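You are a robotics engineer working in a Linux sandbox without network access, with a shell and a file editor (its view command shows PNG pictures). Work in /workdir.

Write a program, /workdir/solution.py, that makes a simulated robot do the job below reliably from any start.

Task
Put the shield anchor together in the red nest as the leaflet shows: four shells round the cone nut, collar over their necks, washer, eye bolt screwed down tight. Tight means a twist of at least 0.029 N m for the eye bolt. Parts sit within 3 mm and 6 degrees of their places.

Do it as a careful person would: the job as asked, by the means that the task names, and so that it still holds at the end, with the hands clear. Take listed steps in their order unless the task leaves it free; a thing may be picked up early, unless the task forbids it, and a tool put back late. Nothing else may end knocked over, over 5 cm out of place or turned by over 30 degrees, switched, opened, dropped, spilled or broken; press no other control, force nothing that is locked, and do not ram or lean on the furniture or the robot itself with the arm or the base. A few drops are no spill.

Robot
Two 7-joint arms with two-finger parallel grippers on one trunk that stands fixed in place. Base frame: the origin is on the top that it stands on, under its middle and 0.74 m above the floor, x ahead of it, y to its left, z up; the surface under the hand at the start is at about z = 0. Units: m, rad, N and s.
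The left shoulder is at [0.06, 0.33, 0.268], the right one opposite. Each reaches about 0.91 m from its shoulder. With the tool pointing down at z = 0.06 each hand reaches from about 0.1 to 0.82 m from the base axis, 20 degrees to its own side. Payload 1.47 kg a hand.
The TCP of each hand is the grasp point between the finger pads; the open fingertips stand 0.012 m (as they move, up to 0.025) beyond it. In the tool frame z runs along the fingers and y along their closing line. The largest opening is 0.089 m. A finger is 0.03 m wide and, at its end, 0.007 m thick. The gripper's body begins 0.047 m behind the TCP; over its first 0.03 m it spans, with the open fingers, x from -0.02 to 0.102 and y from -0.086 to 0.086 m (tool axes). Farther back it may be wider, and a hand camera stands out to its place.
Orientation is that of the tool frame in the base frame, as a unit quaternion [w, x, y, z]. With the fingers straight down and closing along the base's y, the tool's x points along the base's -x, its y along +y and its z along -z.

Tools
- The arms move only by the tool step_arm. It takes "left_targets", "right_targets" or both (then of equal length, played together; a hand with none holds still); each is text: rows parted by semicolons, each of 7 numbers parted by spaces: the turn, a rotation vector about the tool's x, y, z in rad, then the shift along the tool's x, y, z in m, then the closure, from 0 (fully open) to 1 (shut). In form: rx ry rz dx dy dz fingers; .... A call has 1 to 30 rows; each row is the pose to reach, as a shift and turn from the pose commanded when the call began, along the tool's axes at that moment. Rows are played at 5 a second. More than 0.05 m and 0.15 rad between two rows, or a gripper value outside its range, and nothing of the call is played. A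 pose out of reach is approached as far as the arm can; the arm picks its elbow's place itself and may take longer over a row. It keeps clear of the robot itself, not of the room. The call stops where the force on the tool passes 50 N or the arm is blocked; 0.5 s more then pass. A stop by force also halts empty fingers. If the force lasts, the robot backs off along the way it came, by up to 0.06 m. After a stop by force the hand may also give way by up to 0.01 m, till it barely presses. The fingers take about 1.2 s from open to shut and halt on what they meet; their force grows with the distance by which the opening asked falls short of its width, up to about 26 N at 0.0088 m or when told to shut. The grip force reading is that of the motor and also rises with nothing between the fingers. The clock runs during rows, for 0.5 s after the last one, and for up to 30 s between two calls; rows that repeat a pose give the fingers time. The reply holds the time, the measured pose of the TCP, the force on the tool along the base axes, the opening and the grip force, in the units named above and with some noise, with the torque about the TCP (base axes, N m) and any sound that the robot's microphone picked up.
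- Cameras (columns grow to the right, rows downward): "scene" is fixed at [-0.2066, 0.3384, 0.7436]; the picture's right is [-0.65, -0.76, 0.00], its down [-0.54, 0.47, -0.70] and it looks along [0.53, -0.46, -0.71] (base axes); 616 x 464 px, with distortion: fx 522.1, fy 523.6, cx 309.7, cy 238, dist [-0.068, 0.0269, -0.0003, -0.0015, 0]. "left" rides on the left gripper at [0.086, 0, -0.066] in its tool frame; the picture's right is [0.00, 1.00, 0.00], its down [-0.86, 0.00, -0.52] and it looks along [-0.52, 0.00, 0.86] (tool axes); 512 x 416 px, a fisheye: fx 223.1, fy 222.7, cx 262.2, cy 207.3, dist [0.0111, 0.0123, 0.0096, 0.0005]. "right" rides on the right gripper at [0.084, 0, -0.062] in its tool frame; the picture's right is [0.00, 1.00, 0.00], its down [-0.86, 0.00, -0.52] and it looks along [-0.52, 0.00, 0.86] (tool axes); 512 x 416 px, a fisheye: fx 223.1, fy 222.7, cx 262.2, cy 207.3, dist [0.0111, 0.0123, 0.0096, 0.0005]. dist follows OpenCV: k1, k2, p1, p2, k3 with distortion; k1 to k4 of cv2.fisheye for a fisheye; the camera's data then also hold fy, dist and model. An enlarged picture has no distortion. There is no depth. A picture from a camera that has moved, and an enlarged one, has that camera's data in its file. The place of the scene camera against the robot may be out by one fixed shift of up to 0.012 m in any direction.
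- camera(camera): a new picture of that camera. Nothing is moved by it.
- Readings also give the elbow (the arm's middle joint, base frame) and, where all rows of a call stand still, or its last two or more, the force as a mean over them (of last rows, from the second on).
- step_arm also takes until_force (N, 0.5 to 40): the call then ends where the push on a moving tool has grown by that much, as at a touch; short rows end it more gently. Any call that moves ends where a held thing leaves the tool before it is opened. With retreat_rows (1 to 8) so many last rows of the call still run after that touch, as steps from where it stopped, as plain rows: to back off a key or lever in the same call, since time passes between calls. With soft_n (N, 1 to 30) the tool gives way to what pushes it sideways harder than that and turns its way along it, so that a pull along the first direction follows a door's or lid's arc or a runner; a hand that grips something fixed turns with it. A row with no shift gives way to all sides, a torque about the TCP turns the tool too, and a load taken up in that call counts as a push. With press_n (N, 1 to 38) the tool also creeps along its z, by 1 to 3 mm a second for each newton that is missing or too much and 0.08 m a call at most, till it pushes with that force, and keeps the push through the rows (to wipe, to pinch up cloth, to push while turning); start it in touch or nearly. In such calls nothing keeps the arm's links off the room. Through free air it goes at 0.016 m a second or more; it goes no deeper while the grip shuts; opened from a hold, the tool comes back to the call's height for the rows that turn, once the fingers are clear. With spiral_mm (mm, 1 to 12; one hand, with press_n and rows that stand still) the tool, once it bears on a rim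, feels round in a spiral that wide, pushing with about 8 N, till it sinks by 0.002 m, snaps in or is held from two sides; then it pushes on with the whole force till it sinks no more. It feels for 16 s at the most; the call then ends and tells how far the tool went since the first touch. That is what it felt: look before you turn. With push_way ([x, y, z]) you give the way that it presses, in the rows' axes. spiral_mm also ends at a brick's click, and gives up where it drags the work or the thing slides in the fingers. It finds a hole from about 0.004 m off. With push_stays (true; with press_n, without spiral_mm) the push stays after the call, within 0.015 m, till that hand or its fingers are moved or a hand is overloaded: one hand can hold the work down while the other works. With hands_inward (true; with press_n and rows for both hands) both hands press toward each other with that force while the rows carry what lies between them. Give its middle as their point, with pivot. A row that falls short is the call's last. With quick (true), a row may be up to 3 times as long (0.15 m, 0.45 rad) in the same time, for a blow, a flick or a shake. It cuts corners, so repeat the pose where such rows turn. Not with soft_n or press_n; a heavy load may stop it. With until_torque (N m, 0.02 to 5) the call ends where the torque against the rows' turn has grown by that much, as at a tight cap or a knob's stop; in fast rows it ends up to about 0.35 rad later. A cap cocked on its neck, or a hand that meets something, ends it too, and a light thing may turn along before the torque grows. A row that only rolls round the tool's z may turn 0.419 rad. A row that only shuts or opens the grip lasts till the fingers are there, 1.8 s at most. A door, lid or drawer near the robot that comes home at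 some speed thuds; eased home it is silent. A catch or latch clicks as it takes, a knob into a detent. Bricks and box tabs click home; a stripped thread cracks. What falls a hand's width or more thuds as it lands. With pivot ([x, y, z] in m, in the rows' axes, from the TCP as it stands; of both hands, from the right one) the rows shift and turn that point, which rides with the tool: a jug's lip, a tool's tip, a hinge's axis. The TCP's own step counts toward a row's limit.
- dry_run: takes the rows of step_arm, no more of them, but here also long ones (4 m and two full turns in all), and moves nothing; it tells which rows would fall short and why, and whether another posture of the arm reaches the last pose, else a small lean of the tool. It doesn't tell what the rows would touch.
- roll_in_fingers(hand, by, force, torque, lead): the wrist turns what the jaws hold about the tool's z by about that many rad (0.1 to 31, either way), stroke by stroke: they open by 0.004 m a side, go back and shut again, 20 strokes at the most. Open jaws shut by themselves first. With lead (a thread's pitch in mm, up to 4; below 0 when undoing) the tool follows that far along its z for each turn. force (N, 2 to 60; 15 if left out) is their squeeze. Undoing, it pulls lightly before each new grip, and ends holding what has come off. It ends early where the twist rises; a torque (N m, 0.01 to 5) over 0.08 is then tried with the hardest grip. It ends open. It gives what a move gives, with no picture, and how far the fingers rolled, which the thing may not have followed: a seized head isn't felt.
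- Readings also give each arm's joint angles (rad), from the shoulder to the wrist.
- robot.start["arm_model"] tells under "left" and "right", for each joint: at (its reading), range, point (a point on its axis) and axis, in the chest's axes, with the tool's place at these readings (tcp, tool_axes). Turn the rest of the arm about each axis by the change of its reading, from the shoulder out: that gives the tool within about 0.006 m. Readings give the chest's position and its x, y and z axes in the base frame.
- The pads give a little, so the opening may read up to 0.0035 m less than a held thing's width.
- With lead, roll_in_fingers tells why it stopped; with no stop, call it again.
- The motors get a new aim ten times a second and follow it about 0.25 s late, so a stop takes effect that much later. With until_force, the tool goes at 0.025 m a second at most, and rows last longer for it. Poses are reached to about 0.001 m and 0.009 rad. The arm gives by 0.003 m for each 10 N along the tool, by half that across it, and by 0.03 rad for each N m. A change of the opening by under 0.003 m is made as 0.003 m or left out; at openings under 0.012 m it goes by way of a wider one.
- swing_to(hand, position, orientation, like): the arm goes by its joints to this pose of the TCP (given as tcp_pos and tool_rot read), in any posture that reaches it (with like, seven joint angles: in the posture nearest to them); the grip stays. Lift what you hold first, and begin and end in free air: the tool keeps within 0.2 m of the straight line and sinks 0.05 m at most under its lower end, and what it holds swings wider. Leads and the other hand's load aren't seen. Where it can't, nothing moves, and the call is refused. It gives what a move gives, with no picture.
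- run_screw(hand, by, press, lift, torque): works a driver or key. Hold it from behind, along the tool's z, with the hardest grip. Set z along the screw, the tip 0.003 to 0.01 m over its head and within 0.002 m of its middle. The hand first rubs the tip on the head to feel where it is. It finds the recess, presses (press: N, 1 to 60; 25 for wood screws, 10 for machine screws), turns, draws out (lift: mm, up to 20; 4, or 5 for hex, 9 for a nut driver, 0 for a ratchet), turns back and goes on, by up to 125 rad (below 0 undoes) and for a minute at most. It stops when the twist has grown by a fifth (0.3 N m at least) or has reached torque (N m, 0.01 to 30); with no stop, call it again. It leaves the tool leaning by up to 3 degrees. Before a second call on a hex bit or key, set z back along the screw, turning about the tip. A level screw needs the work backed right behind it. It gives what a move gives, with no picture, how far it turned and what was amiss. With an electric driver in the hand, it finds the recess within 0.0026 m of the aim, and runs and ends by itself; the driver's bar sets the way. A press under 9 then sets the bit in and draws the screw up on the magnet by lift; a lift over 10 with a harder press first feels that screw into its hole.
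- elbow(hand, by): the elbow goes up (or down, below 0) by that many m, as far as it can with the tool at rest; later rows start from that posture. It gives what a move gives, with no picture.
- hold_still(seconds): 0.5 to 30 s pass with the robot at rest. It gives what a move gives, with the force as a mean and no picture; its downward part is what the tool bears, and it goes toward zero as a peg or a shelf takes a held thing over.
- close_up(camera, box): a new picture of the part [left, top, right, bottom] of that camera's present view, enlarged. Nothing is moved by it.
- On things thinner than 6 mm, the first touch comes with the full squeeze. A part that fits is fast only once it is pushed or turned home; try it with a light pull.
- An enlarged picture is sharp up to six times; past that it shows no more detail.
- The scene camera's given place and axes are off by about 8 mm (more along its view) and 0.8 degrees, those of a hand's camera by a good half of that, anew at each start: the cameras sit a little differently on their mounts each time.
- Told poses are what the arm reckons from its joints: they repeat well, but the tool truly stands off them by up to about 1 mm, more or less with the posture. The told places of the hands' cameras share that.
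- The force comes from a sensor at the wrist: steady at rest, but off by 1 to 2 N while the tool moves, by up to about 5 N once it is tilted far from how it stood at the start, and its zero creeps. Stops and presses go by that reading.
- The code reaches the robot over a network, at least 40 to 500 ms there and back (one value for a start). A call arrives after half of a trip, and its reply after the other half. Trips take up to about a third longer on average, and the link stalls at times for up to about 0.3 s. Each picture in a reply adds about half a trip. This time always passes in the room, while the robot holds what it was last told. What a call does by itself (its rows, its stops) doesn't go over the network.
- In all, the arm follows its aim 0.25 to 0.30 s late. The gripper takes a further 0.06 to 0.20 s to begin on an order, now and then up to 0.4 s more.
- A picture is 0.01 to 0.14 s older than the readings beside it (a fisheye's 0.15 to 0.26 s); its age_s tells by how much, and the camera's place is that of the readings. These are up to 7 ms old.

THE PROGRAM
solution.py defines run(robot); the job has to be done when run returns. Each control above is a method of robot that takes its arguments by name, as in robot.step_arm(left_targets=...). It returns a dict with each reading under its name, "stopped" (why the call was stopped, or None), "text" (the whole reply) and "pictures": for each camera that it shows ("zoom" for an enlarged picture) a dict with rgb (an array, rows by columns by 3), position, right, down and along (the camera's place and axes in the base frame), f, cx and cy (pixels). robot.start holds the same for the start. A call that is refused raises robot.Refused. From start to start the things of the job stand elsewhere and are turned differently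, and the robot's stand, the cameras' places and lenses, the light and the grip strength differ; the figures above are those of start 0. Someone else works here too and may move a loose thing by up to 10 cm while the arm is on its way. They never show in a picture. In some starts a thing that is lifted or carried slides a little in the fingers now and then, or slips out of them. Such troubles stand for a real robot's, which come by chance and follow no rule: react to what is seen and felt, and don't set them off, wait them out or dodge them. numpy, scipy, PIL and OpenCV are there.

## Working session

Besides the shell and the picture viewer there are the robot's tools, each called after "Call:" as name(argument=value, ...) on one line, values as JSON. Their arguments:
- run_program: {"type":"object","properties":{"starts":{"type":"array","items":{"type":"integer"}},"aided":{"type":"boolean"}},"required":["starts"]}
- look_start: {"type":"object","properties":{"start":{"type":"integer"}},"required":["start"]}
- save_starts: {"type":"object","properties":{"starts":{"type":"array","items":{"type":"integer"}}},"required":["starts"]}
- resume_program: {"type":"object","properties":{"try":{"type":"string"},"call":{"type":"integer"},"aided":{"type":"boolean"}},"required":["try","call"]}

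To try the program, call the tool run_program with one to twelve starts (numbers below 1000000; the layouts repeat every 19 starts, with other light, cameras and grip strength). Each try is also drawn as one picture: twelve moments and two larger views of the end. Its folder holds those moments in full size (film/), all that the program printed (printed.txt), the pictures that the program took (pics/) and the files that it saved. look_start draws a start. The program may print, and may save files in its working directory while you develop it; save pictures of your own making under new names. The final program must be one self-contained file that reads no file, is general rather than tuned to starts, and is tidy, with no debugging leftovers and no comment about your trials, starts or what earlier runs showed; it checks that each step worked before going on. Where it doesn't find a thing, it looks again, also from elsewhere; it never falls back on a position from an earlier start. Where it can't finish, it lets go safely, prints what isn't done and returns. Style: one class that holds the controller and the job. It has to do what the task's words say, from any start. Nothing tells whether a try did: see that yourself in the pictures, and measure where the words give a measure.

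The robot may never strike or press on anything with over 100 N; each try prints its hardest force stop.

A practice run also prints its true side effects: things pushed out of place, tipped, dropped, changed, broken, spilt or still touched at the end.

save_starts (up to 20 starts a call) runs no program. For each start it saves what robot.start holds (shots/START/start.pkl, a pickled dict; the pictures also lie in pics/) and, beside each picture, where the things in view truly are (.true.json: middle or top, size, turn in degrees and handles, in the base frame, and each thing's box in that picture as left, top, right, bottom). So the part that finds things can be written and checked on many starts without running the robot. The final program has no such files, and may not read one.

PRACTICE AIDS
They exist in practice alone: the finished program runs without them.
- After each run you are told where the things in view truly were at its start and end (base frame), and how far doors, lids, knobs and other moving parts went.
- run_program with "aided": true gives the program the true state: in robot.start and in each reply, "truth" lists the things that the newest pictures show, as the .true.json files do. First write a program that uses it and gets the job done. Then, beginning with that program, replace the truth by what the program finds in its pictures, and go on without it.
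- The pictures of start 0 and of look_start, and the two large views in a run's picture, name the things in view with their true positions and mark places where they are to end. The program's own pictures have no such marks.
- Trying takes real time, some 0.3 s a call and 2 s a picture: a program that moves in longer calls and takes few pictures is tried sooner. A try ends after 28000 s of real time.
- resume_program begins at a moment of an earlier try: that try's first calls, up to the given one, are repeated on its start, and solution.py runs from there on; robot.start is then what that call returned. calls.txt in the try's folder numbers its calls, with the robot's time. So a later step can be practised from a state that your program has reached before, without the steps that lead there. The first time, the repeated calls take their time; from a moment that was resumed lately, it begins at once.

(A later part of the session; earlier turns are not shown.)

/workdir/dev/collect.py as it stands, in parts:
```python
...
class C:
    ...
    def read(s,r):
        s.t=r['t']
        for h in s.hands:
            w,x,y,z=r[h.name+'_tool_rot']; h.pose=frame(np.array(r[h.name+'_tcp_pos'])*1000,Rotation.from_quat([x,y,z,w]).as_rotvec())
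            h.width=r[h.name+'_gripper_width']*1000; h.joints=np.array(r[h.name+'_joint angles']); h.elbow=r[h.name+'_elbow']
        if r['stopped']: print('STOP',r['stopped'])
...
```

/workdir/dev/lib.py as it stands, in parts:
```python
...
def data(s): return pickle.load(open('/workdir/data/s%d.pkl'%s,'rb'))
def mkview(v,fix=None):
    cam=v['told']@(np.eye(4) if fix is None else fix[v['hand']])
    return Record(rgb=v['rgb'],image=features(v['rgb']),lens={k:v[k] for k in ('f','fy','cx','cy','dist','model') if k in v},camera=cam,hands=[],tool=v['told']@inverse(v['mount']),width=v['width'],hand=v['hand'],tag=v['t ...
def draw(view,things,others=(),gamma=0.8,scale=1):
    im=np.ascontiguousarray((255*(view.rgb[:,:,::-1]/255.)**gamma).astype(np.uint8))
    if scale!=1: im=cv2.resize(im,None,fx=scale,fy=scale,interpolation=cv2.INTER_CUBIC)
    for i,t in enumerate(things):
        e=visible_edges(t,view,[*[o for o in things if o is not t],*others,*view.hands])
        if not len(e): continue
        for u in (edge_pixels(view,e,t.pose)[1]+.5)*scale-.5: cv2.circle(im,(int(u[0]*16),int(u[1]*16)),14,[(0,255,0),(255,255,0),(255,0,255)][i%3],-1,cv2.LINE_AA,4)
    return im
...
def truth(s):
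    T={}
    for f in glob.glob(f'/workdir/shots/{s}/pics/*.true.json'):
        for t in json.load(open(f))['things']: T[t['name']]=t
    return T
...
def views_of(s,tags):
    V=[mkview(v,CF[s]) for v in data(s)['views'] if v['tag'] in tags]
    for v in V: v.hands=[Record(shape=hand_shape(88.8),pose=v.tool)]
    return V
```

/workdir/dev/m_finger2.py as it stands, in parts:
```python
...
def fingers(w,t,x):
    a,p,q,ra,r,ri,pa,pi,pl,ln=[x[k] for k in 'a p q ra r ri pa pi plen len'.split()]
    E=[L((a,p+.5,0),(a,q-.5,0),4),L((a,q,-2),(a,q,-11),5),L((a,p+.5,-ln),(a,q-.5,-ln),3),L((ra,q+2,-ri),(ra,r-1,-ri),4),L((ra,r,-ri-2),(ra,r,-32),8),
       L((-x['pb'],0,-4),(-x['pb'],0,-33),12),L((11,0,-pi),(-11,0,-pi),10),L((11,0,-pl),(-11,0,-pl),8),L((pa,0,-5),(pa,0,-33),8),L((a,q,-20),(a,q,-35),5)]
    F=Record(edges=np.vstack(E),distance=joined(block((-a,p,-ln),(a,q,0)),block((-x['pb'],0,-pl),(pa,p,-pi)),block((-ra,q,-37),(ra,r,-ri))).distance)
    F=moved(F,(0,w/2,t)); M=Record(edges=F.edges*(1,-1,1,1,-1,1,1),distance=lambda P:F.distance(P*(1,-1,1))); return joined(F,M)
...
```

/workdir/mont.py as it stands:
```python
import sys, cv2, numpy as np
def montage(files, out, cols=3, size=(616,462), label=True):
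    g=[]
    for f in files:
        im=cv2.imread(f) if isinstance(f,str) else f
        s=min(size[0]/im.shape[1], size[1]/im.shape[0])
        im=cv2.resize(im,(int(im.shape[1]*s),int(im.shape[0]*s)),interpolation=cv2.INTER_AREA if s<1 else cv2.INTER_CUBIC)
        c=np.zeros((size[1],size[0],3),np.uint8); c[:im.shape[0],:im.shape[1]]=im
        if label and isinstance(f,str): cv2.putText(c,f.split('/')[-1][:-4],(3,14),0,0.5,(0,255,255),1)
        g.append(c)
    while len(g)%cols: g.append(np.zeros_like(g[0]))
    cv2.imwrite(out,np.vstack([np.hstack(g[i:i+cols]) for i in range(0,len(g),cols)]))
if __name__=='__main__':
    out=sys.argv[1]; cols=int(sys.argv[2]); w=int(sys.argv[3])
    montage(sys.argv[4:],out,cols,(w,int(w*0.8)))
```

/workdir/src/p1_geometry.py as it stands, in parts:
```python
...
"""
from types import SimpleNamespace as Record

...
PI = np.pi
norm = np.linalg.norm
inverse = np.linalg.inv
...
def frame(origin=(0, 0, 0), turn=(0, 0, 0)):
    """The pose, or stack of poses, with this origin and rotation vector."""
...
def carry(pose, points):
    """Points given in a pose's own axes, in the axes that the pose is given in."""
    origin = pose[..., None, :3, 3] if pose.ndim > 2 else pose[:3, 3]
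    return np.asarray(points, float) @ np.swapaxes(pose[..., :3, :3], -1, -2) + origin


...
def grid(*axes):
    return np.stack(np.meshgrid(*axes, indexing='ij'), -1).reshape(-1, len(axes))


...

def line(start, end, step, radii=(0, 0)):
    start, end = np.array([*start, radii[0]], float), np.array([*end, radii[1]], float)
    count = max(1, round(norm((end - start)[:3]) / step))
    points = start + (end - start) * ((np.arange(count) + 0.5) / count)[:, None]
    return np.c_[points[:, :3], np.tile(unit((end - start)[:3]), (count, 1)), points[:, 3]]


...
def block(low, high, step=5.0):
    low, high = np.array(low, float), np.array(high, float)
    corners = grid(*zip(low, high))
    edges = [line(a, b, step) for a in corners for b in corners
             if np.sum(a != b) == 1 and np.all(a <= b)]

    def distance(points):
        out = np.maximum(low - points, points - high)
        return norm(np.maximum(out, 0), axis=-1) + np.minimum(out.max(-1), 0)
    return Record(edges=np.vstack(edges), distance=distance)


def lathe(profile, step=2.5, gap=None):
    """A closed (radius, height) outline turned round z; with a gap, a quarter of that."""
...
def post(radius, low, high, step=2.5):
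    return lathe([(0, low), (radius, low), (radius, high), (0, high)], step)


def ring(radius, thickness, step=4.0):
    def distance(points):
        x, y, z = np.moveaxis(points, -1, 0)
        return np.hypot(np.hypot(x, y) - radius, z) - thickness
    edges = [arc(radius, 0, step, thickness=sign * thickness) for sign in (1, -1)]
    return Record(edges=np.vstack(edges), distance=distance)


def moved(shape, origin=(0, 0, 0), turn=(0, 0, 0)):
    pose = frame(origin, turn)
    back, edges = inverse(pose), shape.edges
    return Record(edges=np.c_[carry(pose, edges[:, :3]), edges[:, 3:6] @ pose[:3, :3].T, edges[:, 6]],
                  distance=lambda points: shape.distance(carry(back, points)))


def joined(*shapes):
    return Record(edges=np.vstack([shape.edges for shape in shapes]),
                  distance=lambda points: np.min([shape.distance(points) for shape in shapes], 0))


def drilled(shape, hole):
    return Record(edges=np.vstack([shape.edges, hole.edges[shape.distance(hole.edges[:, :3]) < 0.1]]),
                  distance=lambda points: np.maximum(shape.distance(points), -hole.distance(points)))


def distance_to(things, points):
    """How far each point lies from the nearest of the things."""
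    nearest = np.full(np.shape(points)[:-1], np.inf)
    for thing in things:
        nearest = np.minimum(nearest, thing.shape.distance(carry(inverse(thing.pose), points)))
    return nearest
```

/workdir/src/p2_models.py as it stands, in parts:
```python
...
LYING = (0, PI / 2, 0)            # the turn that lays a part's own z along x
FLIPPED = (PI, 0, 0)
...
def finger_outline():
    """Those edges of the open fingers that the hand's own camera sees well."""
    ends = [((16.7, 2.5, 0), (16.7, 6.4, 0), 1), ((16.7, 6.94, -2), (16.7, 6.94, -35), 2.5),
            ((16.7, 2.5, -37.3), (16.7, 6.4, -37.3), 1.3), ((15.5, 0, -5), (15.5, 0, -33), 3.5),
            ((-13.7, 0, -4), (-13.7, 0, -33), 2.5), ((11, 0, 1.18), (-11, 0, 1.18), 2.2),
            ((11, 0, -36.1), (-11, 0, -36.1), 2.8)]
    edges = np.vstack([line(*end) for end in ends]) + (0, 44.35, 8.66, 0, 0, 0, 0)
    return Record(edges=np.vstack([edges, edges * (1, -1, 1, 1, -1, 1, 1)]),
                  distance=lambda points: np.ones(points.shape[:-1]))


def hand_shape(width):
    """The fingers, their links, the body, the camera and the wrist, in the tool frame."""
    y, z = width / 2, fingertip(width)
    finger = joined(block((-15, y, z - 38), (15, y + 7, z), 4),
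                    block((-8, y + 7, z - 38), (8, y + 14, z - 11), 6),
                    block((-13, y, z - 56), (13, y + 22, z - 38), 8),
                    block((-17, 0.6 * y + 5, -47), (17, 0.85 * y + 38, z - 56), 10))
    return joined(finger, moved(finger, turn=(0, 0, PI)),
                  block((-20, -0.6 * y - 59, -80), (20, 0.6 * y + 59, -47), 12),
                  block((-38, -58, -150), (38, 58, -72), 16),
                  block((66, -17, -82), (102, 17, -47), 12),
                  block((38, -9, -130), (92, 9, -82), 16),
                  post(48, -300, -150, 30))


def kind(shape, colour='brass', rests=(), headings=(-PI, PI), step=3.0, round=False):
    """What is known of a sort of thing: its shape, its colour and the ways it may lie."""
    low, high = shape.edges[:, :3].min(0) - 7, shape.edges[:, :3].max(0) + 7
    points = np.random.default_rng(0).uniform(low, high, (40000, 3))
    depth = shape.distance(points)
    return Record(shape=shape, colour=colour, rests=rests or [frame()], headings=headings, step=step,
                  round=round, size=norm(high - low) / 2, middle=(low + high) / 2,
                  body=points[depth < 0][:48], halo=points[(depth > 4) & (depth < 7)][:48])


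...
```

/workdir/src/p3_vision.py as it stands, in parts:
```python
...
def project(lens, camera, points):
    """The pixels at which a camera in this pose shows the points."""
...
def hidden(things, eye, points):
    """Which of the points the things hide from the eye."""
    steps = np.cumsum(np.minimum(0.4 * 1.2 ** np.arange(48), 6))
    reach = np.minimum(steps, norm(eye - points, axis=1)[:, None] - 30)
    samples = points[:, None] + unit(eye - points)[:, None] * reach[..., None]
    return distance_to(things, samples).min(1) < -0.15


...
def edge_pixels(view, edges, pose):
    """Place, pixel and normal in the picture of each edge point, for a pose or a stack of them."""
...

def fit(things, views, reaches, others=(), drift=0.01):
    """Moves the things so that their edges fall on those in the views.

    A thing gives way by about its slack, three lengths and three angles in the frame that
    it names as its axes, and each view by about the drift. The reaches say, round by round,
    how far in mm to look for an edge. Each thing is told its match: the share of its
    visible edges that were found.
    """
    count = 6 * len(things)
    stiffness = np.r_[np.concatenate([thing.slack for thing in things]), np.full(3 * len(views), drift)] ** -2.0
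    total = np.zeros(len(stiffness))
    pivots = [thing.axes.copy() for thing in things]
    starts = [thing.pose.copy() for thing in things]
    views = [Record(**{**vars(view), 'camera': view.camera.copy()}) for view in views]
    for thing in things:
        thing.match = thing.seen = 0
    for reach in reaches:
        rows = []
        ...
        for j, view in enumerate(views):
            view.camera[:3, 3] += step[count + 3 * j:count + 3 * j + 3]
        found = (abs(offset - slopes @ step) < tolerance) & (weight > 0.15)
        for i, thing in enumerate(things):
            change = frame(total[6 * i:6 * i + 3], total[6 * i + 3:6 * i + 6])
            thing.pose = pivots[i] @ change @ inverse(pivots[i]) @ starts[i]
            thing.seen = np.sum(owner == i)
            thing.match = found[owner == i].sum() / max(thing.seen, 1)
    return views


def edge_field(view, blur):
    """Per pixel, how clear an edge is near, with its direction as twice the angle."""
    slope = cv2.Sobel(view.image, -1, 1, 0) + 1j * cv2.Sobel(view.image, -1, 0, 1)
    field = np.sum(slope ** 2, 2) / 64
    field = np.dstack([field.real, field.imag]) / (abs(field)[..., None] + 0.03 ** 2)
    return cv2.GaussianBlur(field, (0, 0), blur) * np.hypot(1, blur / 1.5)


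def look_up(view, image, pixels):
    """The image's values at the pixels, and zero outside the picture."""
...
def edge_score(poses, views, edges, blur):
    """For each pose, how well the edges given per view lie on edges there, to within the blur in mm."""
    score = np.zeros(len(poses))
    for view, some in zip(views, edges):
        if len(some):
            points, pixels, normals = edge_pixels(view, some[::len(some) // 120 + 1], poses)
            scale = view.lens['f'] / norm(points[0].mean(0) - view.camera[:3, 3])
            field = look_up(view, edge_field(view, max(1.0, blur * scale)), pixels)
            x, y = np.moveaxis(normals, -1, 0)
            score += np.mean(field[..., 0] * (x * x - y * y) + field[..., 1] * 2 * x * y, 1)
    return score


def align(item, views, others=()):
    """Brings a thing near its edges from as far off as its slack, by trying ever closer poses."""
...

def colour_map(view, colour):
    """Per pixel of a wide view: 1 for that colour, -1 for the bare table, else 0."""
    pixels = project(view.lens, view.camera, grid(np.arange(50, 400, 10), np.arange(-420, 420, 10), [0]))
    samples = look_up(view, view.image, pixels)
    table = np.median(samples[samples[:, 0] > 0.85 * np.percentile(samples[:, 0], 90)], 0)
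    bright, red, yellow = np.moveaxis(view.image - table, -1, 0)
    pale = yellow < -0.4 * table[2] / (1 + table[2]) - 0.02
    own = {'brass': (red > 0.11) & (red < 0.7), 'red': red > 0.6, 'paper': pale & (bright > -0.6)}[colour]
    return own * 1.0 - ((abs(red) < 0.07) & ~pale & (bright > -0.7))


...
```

View /workdir/v/a.png

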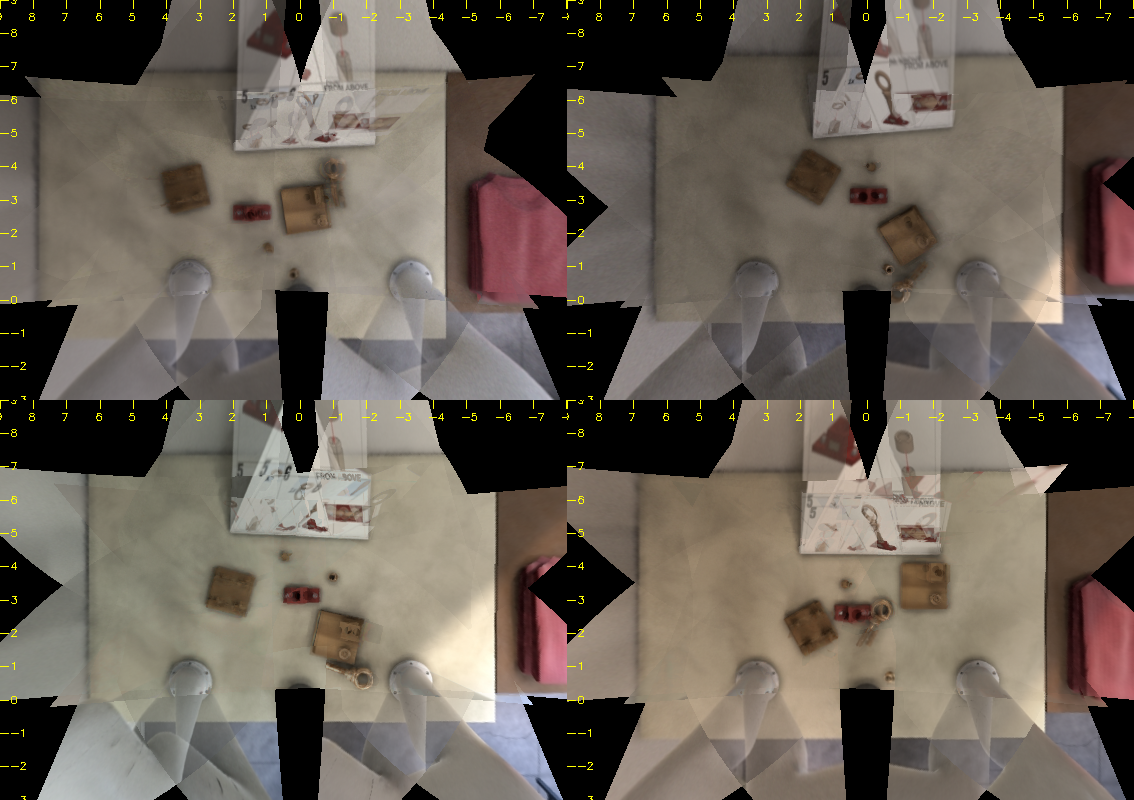

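```bash
cd /workdir; python - <<'E'
import re
p='src/p1_geometry.py'; s=open(p).read()
s=s.replace('''def line(start, end''','''def solid(edges, distance):
    radius = abs(edges[:, 6:])
    return Record(edges=edges, distance=distance,
                  low=(edges[:, :3] - radius).min(0) - 1, high=(edges[:, :3] + radius).max(0) + 1)


def line(start, end''')
s=s.replace("return Record(edges=np.vstack(edges), distance=distance)","return solid(np.vstack(edges), distance)")
s=s[:s.index("def moved(")]+'''def moved(shape, origin=(0, 0, 0), turn=(0, 0, 0)):
    pose = frame(origin, turn)
    back, edges = inverse(pose), shape.edges
    return solid(np.c_[carry(pose, edges[:, :3]), edges[:, 3:6] @ pose[:3, :3].T, edges[:, 6]],
                 lambda points: shape.distance(carry(back, points)))


def joined(*shapes):
    return solid(np.vstack([shape.edges for shape in shapes]),
                 lambda points: np.min([shape.distance(points) for shape in shapes], 0))


def drilled(shape, hole):
    return solid(np.vstack([shape.edges, hole.edges[shape.distance(hole.edges[:, :3]) < 0.1]]),
                 lambda points: np.maximum(shape.distance(points), -hole.distance(points)))


def distance_to(things, points, limit):
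    """How far each point lies from the nearest of the things, up to the limit."""
    nearest = np.full(np.shape(points)[:-1], float(limit))
    low, high = (bound(points, tuple(range(points.ndim - 1)), initial=start)
                 for bound, start in ((np.min, 1e6), (np.max, -1e6)))
    for item in things:
        shape = item.shape
        corners = carry(item.pose, grid(*zip(shape.low, shape.high)))
        if np.all(corners.min(0) < high + limit) and np.all(corners.max(0) > low - limit):
            local = carry(inverse(item.pose), points)
            near = np.all((local > shape.low - limit) & (local < shape.high + limit), -1)
            nearest[near] = np.minimum(nearest[near], shape.distance(local[near]))
    return nearest


'''
open(p,'w').write(s)

p='src/p2_models.py'; s=open(p).read()
s=s.replace('''    return Record(edges=np.vstack([edges, edges * (1, -1, 1, 1, -1, 1, 1)]),
                  distance=lambda points: np.ones(points.shape[:-1]))''','''    return solid(np.vstack([edges, edges * (1, -1, 1, 1, -1, 1, 1)]), lambda points: np.ones(len(points)))''')
s=s.replace('def hand_shape(width):','@lru_cache(None)\ndef hand_shape(width):')
s=s[:s.index("def kind(")]+'''def kind(shape, colour='brass', rests=(), headings=(-PI, PI), step=3.0, round=False, **handling):
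    """What is known of a sort of thing: its shape, its colour and the ways it may lie.

    A part also has its seat, the height at which it ends up in the nest, and its grips by
    the top, the side and the bottom: the middle of the grip, how far the fingertips go past
    that, and the width between the fingers.
    """
    points = np.random.default_rng(0).uniform(shape.low - 6, shape.high + 6, (40000, 3))
    depth, outline = shape.distance(points), shape.edges[:, :3]
    return Record(shape=shape, colour=colour, rests=rests or [frame()], headings=headings, step=step, round=round,
                  size=norm(np.ptp(outline, axis=0) + 14) / 2, middle=(outline.min(0) + outline.max(0)) / 2,
                  body=points[depth < 0][:48], halo=points[(depth > 4) & (depth < 7)][:48], **handling)


SHELL_SLOTS = [frame((x - 9.5, y, 14)) for x in (-34, 34) for y in (-32, 32)]
WASHER_PEG = frame((34, -36, 23))

TRUNK = kind(joined(post(47, 0, 55, 8), post(34, 55, 84, 8), block((-125, -26, 84), (70, 26, 105)),
                    post(22, 105, 800, 15),
                    *[moved(lathe([(0, 0), (64, 0), (64, 12), (50, 12), (50, 180), (90, 200), (90, 330), (0, 330)], 12),
                            (60, y, 0)) for y in (-330, 330)]))
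NEST = kind(joined(drilled(block((-22, -22, 8.5), (22, 22, 37), 4),
                           lathe([(0, 12.5), (13.15, 12.5), (13.15, 35), (15.45, 37), (15.45, 40), (0, 40)], 3)),
                   block((-22, -54, 0), (22, 54, 8.5)),
                   *[moved(post(7.5, 8.5, 14, 8), (0, y, 0)) for y in (-38, 38)]),
            'red', headings=(-PI / 2, PI / 2), step=4.0)
SHELL_HOLDER = kind(joined(block((-62, -58, 0), (62, 58, 14), 8),
                           *[block((x - 8.8, y - 15, 14), (x + 8.8, y + 15, 38), 10)
                             for x in (-34, 34) for y in (-32, 32)]),
                    headings=(PI / 2, 3 * PI / 2), step=6.0)
BOLT_HOLDER = kind(joined(block((-66, -66, 0), (66, 66, 14), 8),
                          drilled(block((12, 12, 14), (60, 60, 58), 6), moved(post(8.4, 14, 58.05, 4), (36, 36, 0))),
                          moved(post(5.3, 14, 28, 6), (34, -36, 0))), step=6.0)
LEAFLET = kind(moved(block((0, -211, 0), (2, 211, 298), 14), (0, 0, 3), (0, 0.52, 0)),
               'paper', headings=(-0.6, 0.6), step=12.0)

NUT = kind(lathe([(8.5, 0), (13, 0), (13, 5), (10.8, 5), (9.4, 35), (8.5, 35)], 2.0),
           rests=[frame(), frame((0, 0, 35), FLIPPED), frame((-17, 0, 13.5), (0, PI / 2 + 0.12, 0))], round=True,
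           seat=12.5, top=((0, 0, 35), 10, 19.4), side=((0, 0, 6), 8, 26), bottom=((0, 0, 0), 9, 26))
SHELL = kind(lathe([(11, 0), (12.8, 0), (12.8, 82), (11.1, 82), (11.1, 90), (9.5, 92),
                    (8.3, 92), (8.3, 33), (9.7, 30)], 2.0, gap=0.55),
             rests=[frame((-46, 0, 12.8), LYING), frame((46, 0, -6.2), (0, -PI / 2, 0))],
             seat=17.5, top=((8.68, 0, 92), 8, 4.8), side=((0, 0, 40), 13, 17.3))
COLLAR = kind(lathe([(11.3, 0), (13.15, 0), (13.15, 11), (12.15, 12), (8.7, 12), (8.7, 10), (11.3, 10)], 2.0),
              rests=[frame(), frame((0, 0, 12), FLIPPED), frame((-6, 0, 13.15), LYING)], round=True,
              seat=99.5, top=((0, 0, 12), 9, 26.3), side=((0, 0, -11), 8, 26.3), bottom=((0, 0, 0), 4, 26.3))
WASHER = kind(lathe([(8.5, 0), (15, 0), (15, 3), (8.5, 3)], 2.0), round=True,
              seat=111.5, top=((0, 0, 3), 7, 30))
BOLT = kind(joined(lathe([(0, -80), (6.8, -80), (7.8, -78.5), (7.8, 0), (17.5, 0), (17.5, 4), (11, 11), (0, 11)], 3),
                   moved(ring(24.3, 6.2), (0, 0, 36.5), (PI / 2, 0, 0))),
            rests=[frame((0, 0, 17.5), LYING) @ frame(turn=(0, 0, PI / 2 + roll)) for roll in (-0.4, 0, 0.4)],
            seat=114.5, top=((0, 0, 67), 32, 12.4), side=((0, 0, -19), 9, 15.2))


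def thing(name, sort, pose=None):
    return Record(name=name, kind=sort, shape=sort.shape, pose=pose, match=0.0)


def middle(item):
    return carry(item.pose, item.kind.middle)


def loosened(item, shift, tilt, spin=None, lift=None, axes=None):
    """The thing, with the slack for a fit: sideways, up, and about the level and upright axes."""
    item.axes = frame(middle(item)) if axes is None else axes
    item.slack = np.array([shift, shift, shift if lift is None else lift,
                           tilt, tilt, tilt if spin is None else spin])
    return item


'''
open(p,'w').write(s)

p='src/p1_geometry.py'; s=open(p).read()
s=s.replace("from types import","from functools import lru_cache\nfrom types import")
open(p,'w').write(s)

p='src/p3_vision.py'; s=open(p).read()
s=s.replace("return distance_to(things, samples).min(1) < -0.15","return distance_to(things, samples, 0).min(1) < -0.15")
s=s.replace("def fit(things, views, reaches, others=(), drift=0.01):","def fit(things, views, reaches, others=()):")
s=s.replace("and each view by about the drift.","and each view by about its drift.")
s=s.replace("stiffness = np.r_[np.concatenate([thing.slack for thing in things]), np.full(3 * len(views), drift)] ** -2.0",
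 "stiffness = np.concatenate([thing.slack for thing in things] + [[view.drift] * 3 for view in views]) ** -2.0")
s=s.replace("    return views\n\n\ndef edge_field","\n\ndef edge_field")
s=s.replace('''    slope = cv2.Sobel(view.image, -1, 1, 0) + 1j * cv2.Sobel(view.image, -1, 0, 1)
    field = np.sum(slope ** 2, 2) / 64
    field = np.dstack([field.real, field.imag]) / (abs(field)[..., None] + 0.03 ** 2)
    return cv2.GaussianBlur(field, (0, 0), blur) * np.hypot(1, blur / 1.5)''','''    blur = 1.5 ** max(0, round(np.log(blur) / np.log(1.5)))
    if blur not in view.fields:
        slope = cv2.Sobel(view.image, -1, 1, 0) + 1j * cv2.Sobel(view.image, -1, 0, 1)
        field = np.sum(slope ** 2, 2) / 64
        field = np.dstack([field.real, field.imag]) / (abs(field)[..., None] + 0.03 ** 2)
        view.fields[blur] = cv2.GaussianBlur(field, (0, 0), blur) * np.hypot(1, blur / 1.5)
    return view.fields[blur]''')
s=s.replace("edge_field(view, max(1.0, blur * scale))","edge_field(view, blur * scale)")
s=s[:s.index("def colour_map(")]+'''def colour_map(view, colour, others):
    """Per pixel of a wide view: 1 for that colour, -1 for the bare table, 0 for the rest and the others."""
    pixels = project(view.lens, view.camera, grid(np.arange(50, 400, 10), np.arange(-420, 420, 10), [0]))
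    samples = look_up(view, view.image, pixels)
    table = np.median(samples[samples[:, 0] > 0.85 * np.percentile(samples[:, 0], 90)], 0)
    bright, red, yellow = np.moveaxis(view.image - table, -1, 0)
    pale = yellow < -0.4 * table[2] / (1 + table[2]) - 0.02
    own = {'brass': (red > 0.11) & (red < 0.7), 'red': red > 0.6, 'paper': pale & (bright > -0.6)}[colour]
    covered = np.zeros(own.shape, np.uint8)
    for item in others:
        if item.kind is not TRUNK:
            pixels = edge_pixels(view, item.shape.edges, item.pose)[1]
            cv2.fillConvexPoly(covered, cv2.convexHull(np.round(pixels).astype(np.int32)), 1)
    own &= cv2.dilate(covered, np.ones((3, 3))) == 0
    return own * 1.0 - ((abs(red) < 0.07) & ~pale & (bright > -0.7))


def evidence(views, maps, points):
    """From -1 to 1: whether the views agree that something of the maps' colour is at the points."""
    votes = np.array([look_up(view, image, project(view.lens, view.camera, points))
                      for view, image in zip(views, maps)])
    return np.clip((votes.sum(0) + np.minimum(votes, 0).sum(0)) / np.maximum(abs(votes).sum(0), 2), -1, 1)


def brass_patches(views, others):
    """Places on the table, each as an array of cells, at which some small unknown brass thing lies."""
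    maps = [colour_map(view, 'brass', others) for view in views]
    cells = np.stack(np.meshgrid(np.arange(-150, 650, 3.0), np.arange(-600, 600, 3.0), indexing='ij'), -1)
    taken = np.zeros(cells.shape[:2], bool)
    for height in (4, 17):
        points = np.dstack([cells, np.full(taken.shape, height)])
        taken |= (evidence(views, maps, points) > 0.55) & (distance_to(others, points, 4) > 3)
    count, labels = cv2.connectedComponents(cv2.dilate(taken.astype(np.uint8), np.ones((5, 5))))
    return [cells[labels == label] for label in range(1, count) if 6 < taken[labels == label].sum() < 900]


def refine(item, views, others):
    """Fits a thing that is roughly known, first as it lies and then with leave to tilt."""
    step = item.kind.step
    align(loosened(item, step, 0.002, step / item.kind.size, 0.2), views, others)
    fit([loosened(item, step, 0.002, 0.2, 0.2)], views, (step, step / 2, step / 3), others)
    if hasattr(item.kind, 'seat') and item.match > 0.25:
        tilted = Record(**vars(item))
        align(loosened(tilted, 2, 4 / item.kind.size), views, others)
        fit([loosened(tilted, 2, 0.2)], views, (2, 1.5, 1), others)
        if tilted.match > item.match + 0.04:
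            vars(item).update(vars(tilted))
    return item


def search(sort, cells, wide, close, others):
    """How such a thing best lies over the cells: guessed by colour in the wide views, proved in the close ones."""
    maps = [colour_map(view, sort.colour, others) for view in wide]
    poses = [np.zeros((0, 4, 4))]
    for rest in sort.rests:
        core = carry(rest, sort.body)
        core = core[np.argmin(norm(core[:, :2], axis=1) + 0.5 * core[:, 2])]
        points = np.c_[cells, np.full(len(cells), core[2])]
        points = points[evidence(wide, maps, points) > 0.2]
        round_part = sort.round and abs(rest[2, 2]) > 0.9
        headings = [0] if round_part else np.arange(*sort.headings, 1.5 * sort.step / sort.size)
        poses += [frame(points, (0, 0, heading)) @ frame(-core) @ rest for heading in headings]
    poses = np.concatenate(poses)
    for samples, keep in ((4, 10000), (12, 1500)):
        poses = poses[np.argsort(-evidence(wide, maps, carry(poses, sort.body[:samples])).mean(1))[:keep]]
    body, halo = carry(poses, sort.body), carry(poses, sort.halo)
    score = np.where(distance_to(others, body, 0) < -1, -1, evidence(wide, maps, body)).mean(1)
    score -= 0.5 * ((evidence(wide, maps, halo) > 0.5) & (halo[..., 2] > 0)).mean(1)
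    keep = np.argsort(-score)[:300]
    poses, score, found = poses[keep], score[keep], []
    if len(poses):
        score += 2 * edge_score(poses, close, [sort.shape.edges] * len(close), sort.step / 2) / len(close)
    while len(found) < 4 and score.max(initial=0) > 0.3 and not any(item.match > 0.8 for item in found):
        best = poses[score.argmax()]
        found.append(refine(thing('', sort, best), close, others))
        found[-1].merit = found[-1].match + 0.3 * score.max()
        probe = sort.body[:, 2:] * (0, 0, 1) if sort.round else sort.body
        score[norm(carry(poses, probe) - carry(best, probe), axis=-1).mean(1) < 3 * sort.step] = 0
    return max(found, key=lambda item: item.merit, default=Record(match=0, merit=0))


'''
open(p,'w').write(s)
p='dev/lib.py'; s=open(p).read()
s=s.replace("hands=[],tool","hands=[],drift=.7,fields={},tool")
open(p,'w').write(s)
E
cd dev; cat > t_search.py <<'E'
from lib import *
def cells(st,x0=50): return grid(np.arange(x0,660,st),np.arange(-400,450,st))
for s in map(int,sys.argv[1:]):
    D=data(s); V=views_of(s,('start','back','park')); T=truth(s); world=[thing('t',TRUNK,frame())]; o=[]; t0=time.time()
    for name,k,tn,c in (('L',LEAFLET,'shield anchor leaflet',(96,0,0)),('N',NEST,None,0),('BH',BOLT_HOLDER,'eye bolt holder',(0,0,0)),('SH',SHELL_HOLDER,'shell holder',(0,0,0))):
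        t=search(k,cells(k.step,300 if k is LEAFLET else 50),V,V,world)
        if not t.match: o.append(name+' NONE'); continue
        world.append(t)
        if k is SHELL_HOLDER: world+=[thing('s',SHELL,t.pose@p) for p in SHELL_SLOTS]
        if k is BOLT_HOLDER: world.append(thing('w',WASHER,t.pose@WASHER_PEG))
        e=norm(carry(t.pose,c)[:2]-np.array(T[tn]['centre'][:2])*1000) if tn else norm(t.pose[:2,3]-D['nest'][:2])
        o.append('%s e%.0f m%.2f'%(name,e,t.match))
    t1=time.time(); P=brass_patches(V,world); t2=time.time()
    for p in P:
        d={n:norm(p-np.array(T[n]['centre'][:2])*1000,axis=1).min() for n in ('eye bolt','cone nut','shield collar')}
        o.append(','.join(n[-4:] for n in d if d[n]<8)+':%d'%len(p) if min(d.values())<8 else 'X%s:%d'%(p.mean(0).round(),len(p)))
    print(s,'|'.join(o),'%.0f+%.0fs'%(t1-t0,t2-t1),flush=True)
    cv2.imwrite('/workdir/v/s%d.png'%s,np.hstack([draw(v,world[1:],scale=1.5) for v in V if v.tag=='back']))
E
export OMP_NUM_THREADS=1; (python t_search.py 0 1 2 3 4 5 6 7 8 9 > /tmp/a.txt 2>&1 &  python t_search.py 10 11 12 13 14 15 16 17 18 > /tmp/b.txt 2>&1; wait); cat /tmp/a.txt /tmp/b.txt
```

```text
0 L e115 m0.39|N e2 m0.55|BH e2 m0.72|SH e1 m0.75|llar:137|bolt:875| nut:171|X[ 536. -584.]:168 10+0s
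1 L e101 m0.39|N e9 m0.77|BH e1 m0.88|SH e1 m0.85|X[ 105. -581.]:685| nut:165|llar:150|X[ 400. -581.]:740|bolt:744|X[ 571. -579.]:782|X[516. -23.]:131|X[ 558. -244.]:418 7+0s
2 L e1 m0.68|N e9 m0.74|BH e1 m0.87|SH e1 m0.84|llar:155|bolt:857| nut:169 6+0s
3 L NONE|N e4 m0.73|BH e1 m0.84|SH e0 m0.80|llar:160| nut:180|bolt:823|X[ 476. -542.]:96|X[535. -22.]:278|X[532.  82.]:162|X[ 604. -556.]:829|X[ 581. -111.]:966|X[607. 146.]:122 7+0s
4 L e1 m0.74|N e5 m0.70|BH e1 m0.84|SH e1 m0.73|bolt:897|llar:152| nut:158 7+0s
5 L e2 m0.73|N e2 m0.74|BH e0 m0.81|SH e0 m0.82|llar:161|bolt:795| nut:205 4+0s
6 L e1 m0.68|N e5 m0.64|BH e2 m0.86|SH e2 m0.77|bolt:846|llar:140| nut:193 5+0s
7 L e0 m0.70|N e5 m0.58|BH e1 m0.80|SH e1 m0.74|bolt:886|llar:168| nut:144 5+0s
8 L e0 m0.61|N e6 m0.67|BH e0 m0.78|SH e1 m0.81| nut:158|llar:169|bolt:858 5+0s
9 L e1 m0.73|N e5 m0.66|BH e2 m0.84|SH e0 m0.84|bolt:935|llar:143| nut:165 4+0s
10 L e114 m0.49|N e3 m0.69|BH e1 m0.85|SH e1 m0.78|X[ 101. -585.]:337|bolt:902|llar:166| nut:138 8+0s
11 L e1 m0.74|N e2 m0.75|BH e1 m0.83|SH e1 m0.78|llar:161| nut:151|bolt:902|X[ 601. -581.]:437 7+0s
12 L e1 m0.78|N e2 m0.65|BH e1 m0.82|SH e0 m0.76|llar:141|bolt:821| nut:168 8+0s
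13 L e148 m0.31|N e4 m0.64|BH e1 m0.80|SH e1 m0.82|llar:181|bolt:834| nut:181|X[ 436. -105.]:179|X[469. -35.]:201 7+0s
14 L e0 m0.71|N e3 m0.64|BH e2 m0.79|SH e2 m0.78|bolt:854|llar:153| nut:141 7+0s
15 L e123 m0.35|N e5 m0.65|BH e3 m0.70|SH e3 m0.73|bolt:570| nut:170|llar:133|X[510.  13.]:75 6+0s
16 L e198 m0.27|N e4 m0.61|BH e2 m0.75|SH e0 m0.76|llar:159|bolt:778| nut:128|X[435.  28.]:275|X[455. 113.]:57 5+0s
17 L e1 m0.71|N e2 m0.51|BH e1 m0.76|SH e2 m0.72|llar:156|X[  88. -585.]:121| nut:157|bolt:839 5+0s
18 L e206 m0.34|N e5 m0.65|BH e2 m0.85|SH e1 m0.83|X[-101. -584.]:107|bolt:962| nut:250|llar:146|X[357. -65.]:140|X[ 387. -227.]:1205|X[487.   7.]:477 4+0s
```

```bash
cd /workdir/dev; cat > m_paper.py <<'E'
from lib import *
ims=[]
for s in (0,3,16):
    V=views_of(s,('start','park'))
    for v in V:
        m=colour_map(v,'paper',[]); im=v.rgb[:,:,::-1].copy(); im[...,0]=np.where(m>0,255,im[...,0]); im[...,1]=np.where(m<0,200,im[...,1]); ims.append(im)
montage(ims,'/workdir/v/a.png',4,(400,325))
E
OMP_NUM_THREADS=1 python m_paper.py
```

```text
(no output)
```

View /workdir/v/a.png

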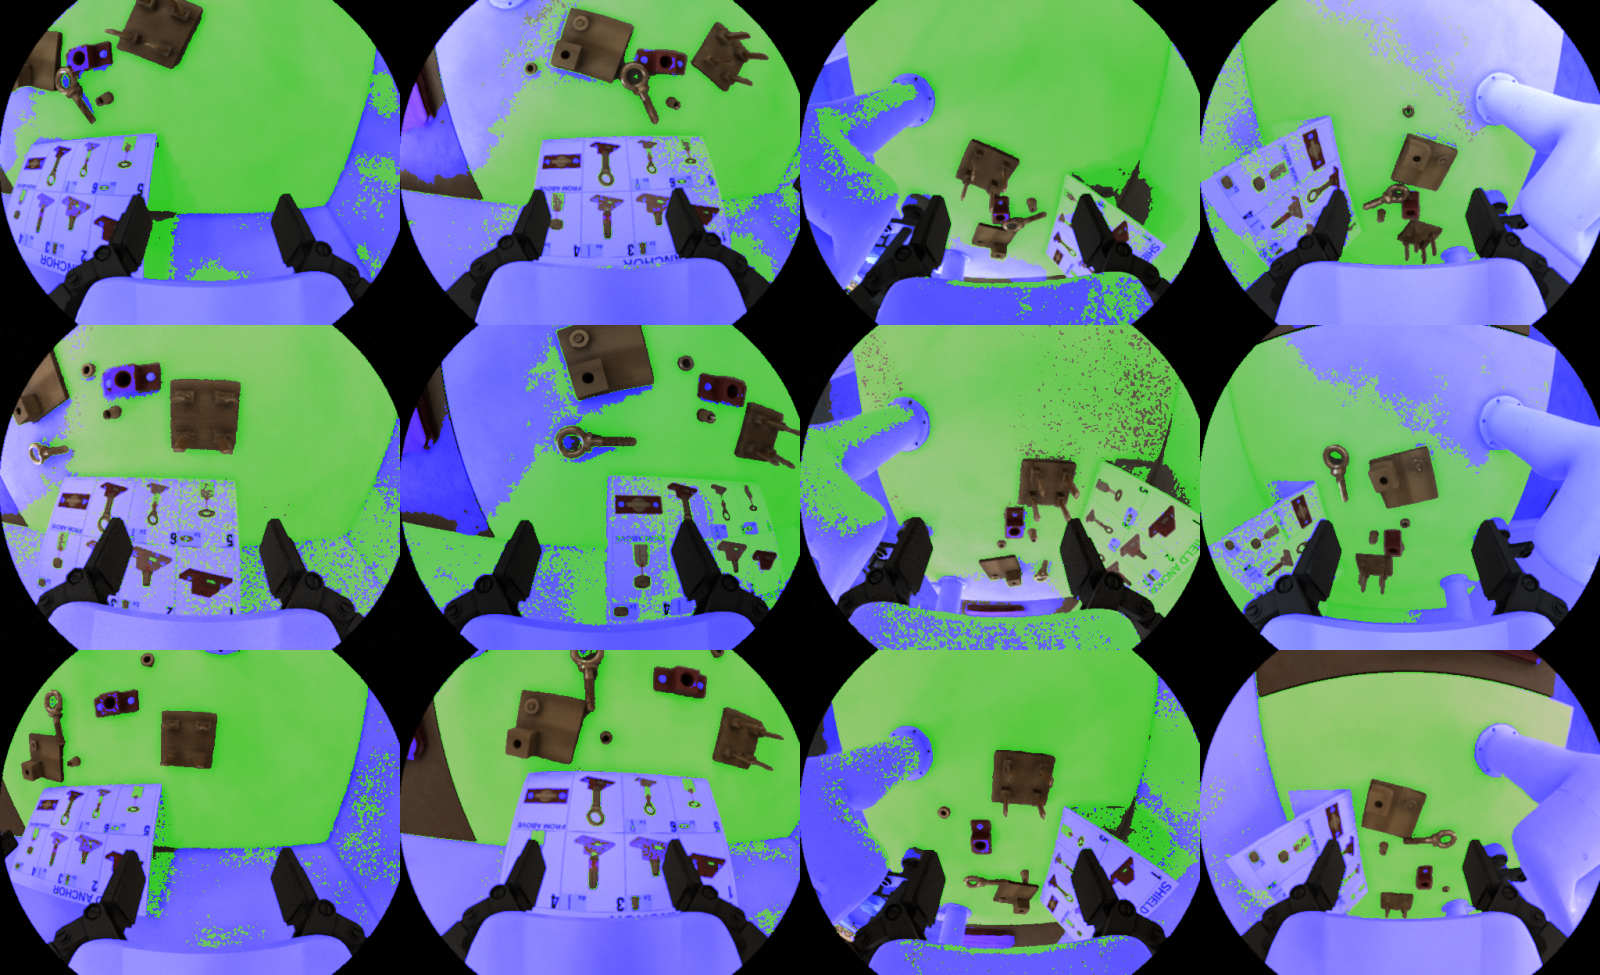

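```bash
cd /workdir; python - <<'E'
p='src/p3_vision.py'; s=open(p).read()
a=s.index("    pale = yellow"); b=s.index("def evidence(")
s=s[:a]+'''    own = red > 0.6 if colour == 'red' else (red > 0.11) & (red < 0.7)
    bare = (abs(red) < 0.07) & (yellow > -0.15) & (bright > -0.7)
    covered = np.zeros(own.shape, np.uint8)
    covered[round(0.78 * len(covered)):] = 1                      # the gripper's own body
    for item in others:
        pixels = edge_pixels(view, item.shape.edges, item.pose)[1]
        cv2.fillConvexPoly(covered, cv2.convexHull(np.round(pixels).astype(np.int32)), 1)
    return (own * 1.0 - bare) * (cv2.dilate(covered, np.ones((3, 3))) == 0)


'''+s[b:]
s=s[:s.index("def search(")]+'''def guesses(sort, cells, views, others):
    """Ways in which such a thing may lie over the cells, and how well each agrees with the colours seen."""
    if sort.colour is None:
        poses = np.concatenate([frame(np.c_[cells, 0 * cells[:, 0]], (0, 0, heading))
                                for heading in np.arange(*sort.headings, sort.step / sort.size)])
        return poses, np.zeros(len(poses))
    maps = [colour_map(view, sort.colour, others) for view in views]
    poses = [np.zeros((0, 4, 4))]
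    for rest in sort.rests:
        core = carry(rest, sort.body)
        core = core[np.argmin(norm(core[:, :2], axis=1) + 0.5 * core[:, 2])]
        points = np.c_[cells, np.full(len(cells), core[2])]
        points = points[evidence(views, maps, points) > 0.2]
        round_part = sort.round and abs(rest[2, 2]) > 0.9
        headings = [0] if round_part else np.arange(*sort.headings, 1.5 * sort.step / sort.size)
        poses += [frame(points, (0, 0, heading)) @ frame(-core) @ rest for heading in headings]
    poses = np.concatenate(poses)
    for samples, keep in ((4, 10000), (12, 1500)):
        poses = poses[np.argsort(-evidence(views, maps, carry(poses, sort.body[:samples])).mean(1))[:keep]]
    body, halo = carry(poses, sort.body), carry(poses, sort.halo)
    score = np.where(distance_to(others, body, 0) < -1, -1, evidence(views, maps, body)).mean(1)
    score -= 0.5 * ((evidence(views, maps, halo) > 0.5) & (halo[..., 2] > 0)).mean(1)
    keep = np.argsort(-score)[:300]
    return poses[keep], score[keep]


def search(sort, cells, wide, close, others):
    """How such a thing best lies over the cells: guessed in the wide views, proved in the close ones."""
    poses, score = guesses(sort, cells, wide, others)
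    found = []
    if len(poses):
        score += 2 * edge_score(poses, close, [sort.shape.edges] * len(close), sort.step / 2) / len(close)
    while len(found) < 4 and score.max(initial=0) > 0.1 and not any(item.match > 0.8 for item in found):
        best = poses[score.argmax()]
        found.append(refine(thing('', sort, best), close, others))
        found[-1].merit = found[-1].match + 0.3 * score.max()
        probe = sort.body[:, 2:] * (0, 0, 1) if sort.round else sort.body
        score[norm(carry(poses, probe) - carry(best, probe), axis=-1).mean(1) < 3 * sort.step] = 0
    return max(found, key=lambda item: item.merit, default=Record(match=0, merit=0))


'''
open(p,'w').write(s)
p='src/p2_models.py'; s=open(p).read()
a=s.index("TRUNK = "); b=s.index("NEST = ")
s=s[:a]+'''MAST_FOOT = kind(joined(post(47, 0, 55, 8), post(34, 55, 84, 8), block((-125, -26, 84), (70, 26, 105))))
MAST = kind(post(22, 105, 600, 15))
ARM_FOOT = kind(lathe([(0, 0), (64, 0), (64, 12), (50, 12), (50, 180), (85, 200), (85, 320), (0, 320)], 12))
'''+s[b:]
s=s.replace("'paper', headings=(-0.6, 0.6), step=12.0)","None, headings=(-0.5, 0.5), step=16.0)")
open(p,'w').write(s)
p='dev/t_search.py'; s=open(p).read()
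s=s.replace("world=[thing('t',TRUNK,frame())]","world=[thing('t',MAST_FOOT,frame()),thing('t',MAST,frame()),thing('t',ARM_FOOT,frame((60,330,0))),thing('t',ARM_FOOT,frame((60,-330,0)))]")
s=s.replace("cells(k.step,300 if k is LEAFLET else 50)","grid(np.arange(280,620,16),np.arange(-300,300,16)) if k is LEAFLET else cells(k.step)").replace("world[1:]","world[4:]")
open(p,'w').write(s)
E
cd dev; export OMP_NUM_THREADS=1; (python t_search.py 0 1 2 3 4 5 6 7 8 9 > /tmp/a.txt 2>&1 &  python t_search.py 10 11 12 13 14 15 16 17 18 > /tmp/b.txt 2>&1; wait); cat /tmp/a.txt /tmp/b.txt
```

```text
0 L e2 m0.70|N e2 m0.55|BH e2 m0.72|SH e1 m0.75|llar:138|bolt:900| nut:171|X[ 594. -582.]:472 10+0s
1 L e0 m0.71|N e9 m0.77|BH e1 m0.88|SH e1 m0.85|X[ 108. -581.]:654| nut:165|llar:151|X[ 400. -581.]:740|bolt:829|X[ 571. -579.]:782 8+0s
2 L e0 m0.68|N e9 m0.74|BH e1 m0.87|SH e1 m0.84|llar:155|bolt:854| nut:169 9+0s
3 L e1 m0.68|N e4 m0.73|BH e1 m0.84|SH e0 m0.80|llar:160| nut:180|bolt:795|X[ 476. -536.]:61|X[ 573. -544.]:221|X[ 624. -577.]:119|X[ 642. -547.]:77 10+0s
4 L e1 m0.71|N e5 m0.70|BH e1 m0.84|SH e1 m0.73|bolt:907|X[ 100. -579.]:606|llar:152| nut:158 9+0s
5 L e1 m0.72|N e2 m0.74|BH e0 m0.81|SH e0 m0.82|llar:161|bolt:795| nut:214|X[ 572. -584.]:594 10+0s
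6 L e1 m0.67|N e5 m0.64|BH e2 m0.86|SH e2 m0.77|bolt:846|llar:140| nut:218 9+0s
7 L e0 m0.69|N e5 m0.58|BH e1 m0.80|SH e1 m0.74|bolt:890|llar:168| nut:144 11+0s
8 L e0 m0.60|N e6 m0.67|BH e0 m0.78|SH e1 m0.81| nut:158|llar:169|bolt:858 12+0s
9 L e1 m0.71|N e5 m0.66|BH e2 m0.84|SH e0 m0.84|X[  98. -581.]:571|bolt:935|llar:143| nut:165 9+0s
10 L e1 m0.75|N e3 m0.69|BH e1 m0.85|SH e1 m0.78|X[ 101. -585.]:337|bolt:902|llar:166| nut:138 9+0s
11 L e1 m0.73|N e2 m0.75|BH e1 m0.83|SH e1 m0.78|X[ 102. -582.]:577|llar:161|X[ 351. -582.]:928| nut:153|bolt:902|X[ 601. -582.]:397 9+0s
12 L e1 m0.76|N e2 m0.65|BH e1 m0.82|SH e0 m0.76|llar:141|bolt:828| nut:168 9+0s
13 L e1 m0.63|N e4 m0.64|BH e1 m0.81|SH e1 m0.82|llar:193|bolt:844| nut:181 9+0s
14 L e0 m0.70|N e3 m0.64|BH e2 m0.79|SH e2 m0.78|bolt:854|llar:153| nut:141 10+0s
15 L e2 m0.70|N e5 m0.65|BH e3 m0.70|SH e3 m0.73|X[  97. -580.]:587|bolt:602|X[ 402. -581.]:836| nut:170|llar:133 10+0s
16 L e1 m0.73|N e4 m0.61|BH e2 m0.75|SH e0 m0.76|llar:159|bolt:800| nut:128 11+0s
17 L e1 m0.70|N e2 m0.51|BH e1 m0.76|SH e2 m0.72|llar:156| nut:157|bolt:845 10+0s
18 L e1 m0.67|N e5 m0.65|BH e2 m0.85|SH e1 m0.83|bolt:788| nut:141|llar:146 10+0s
```

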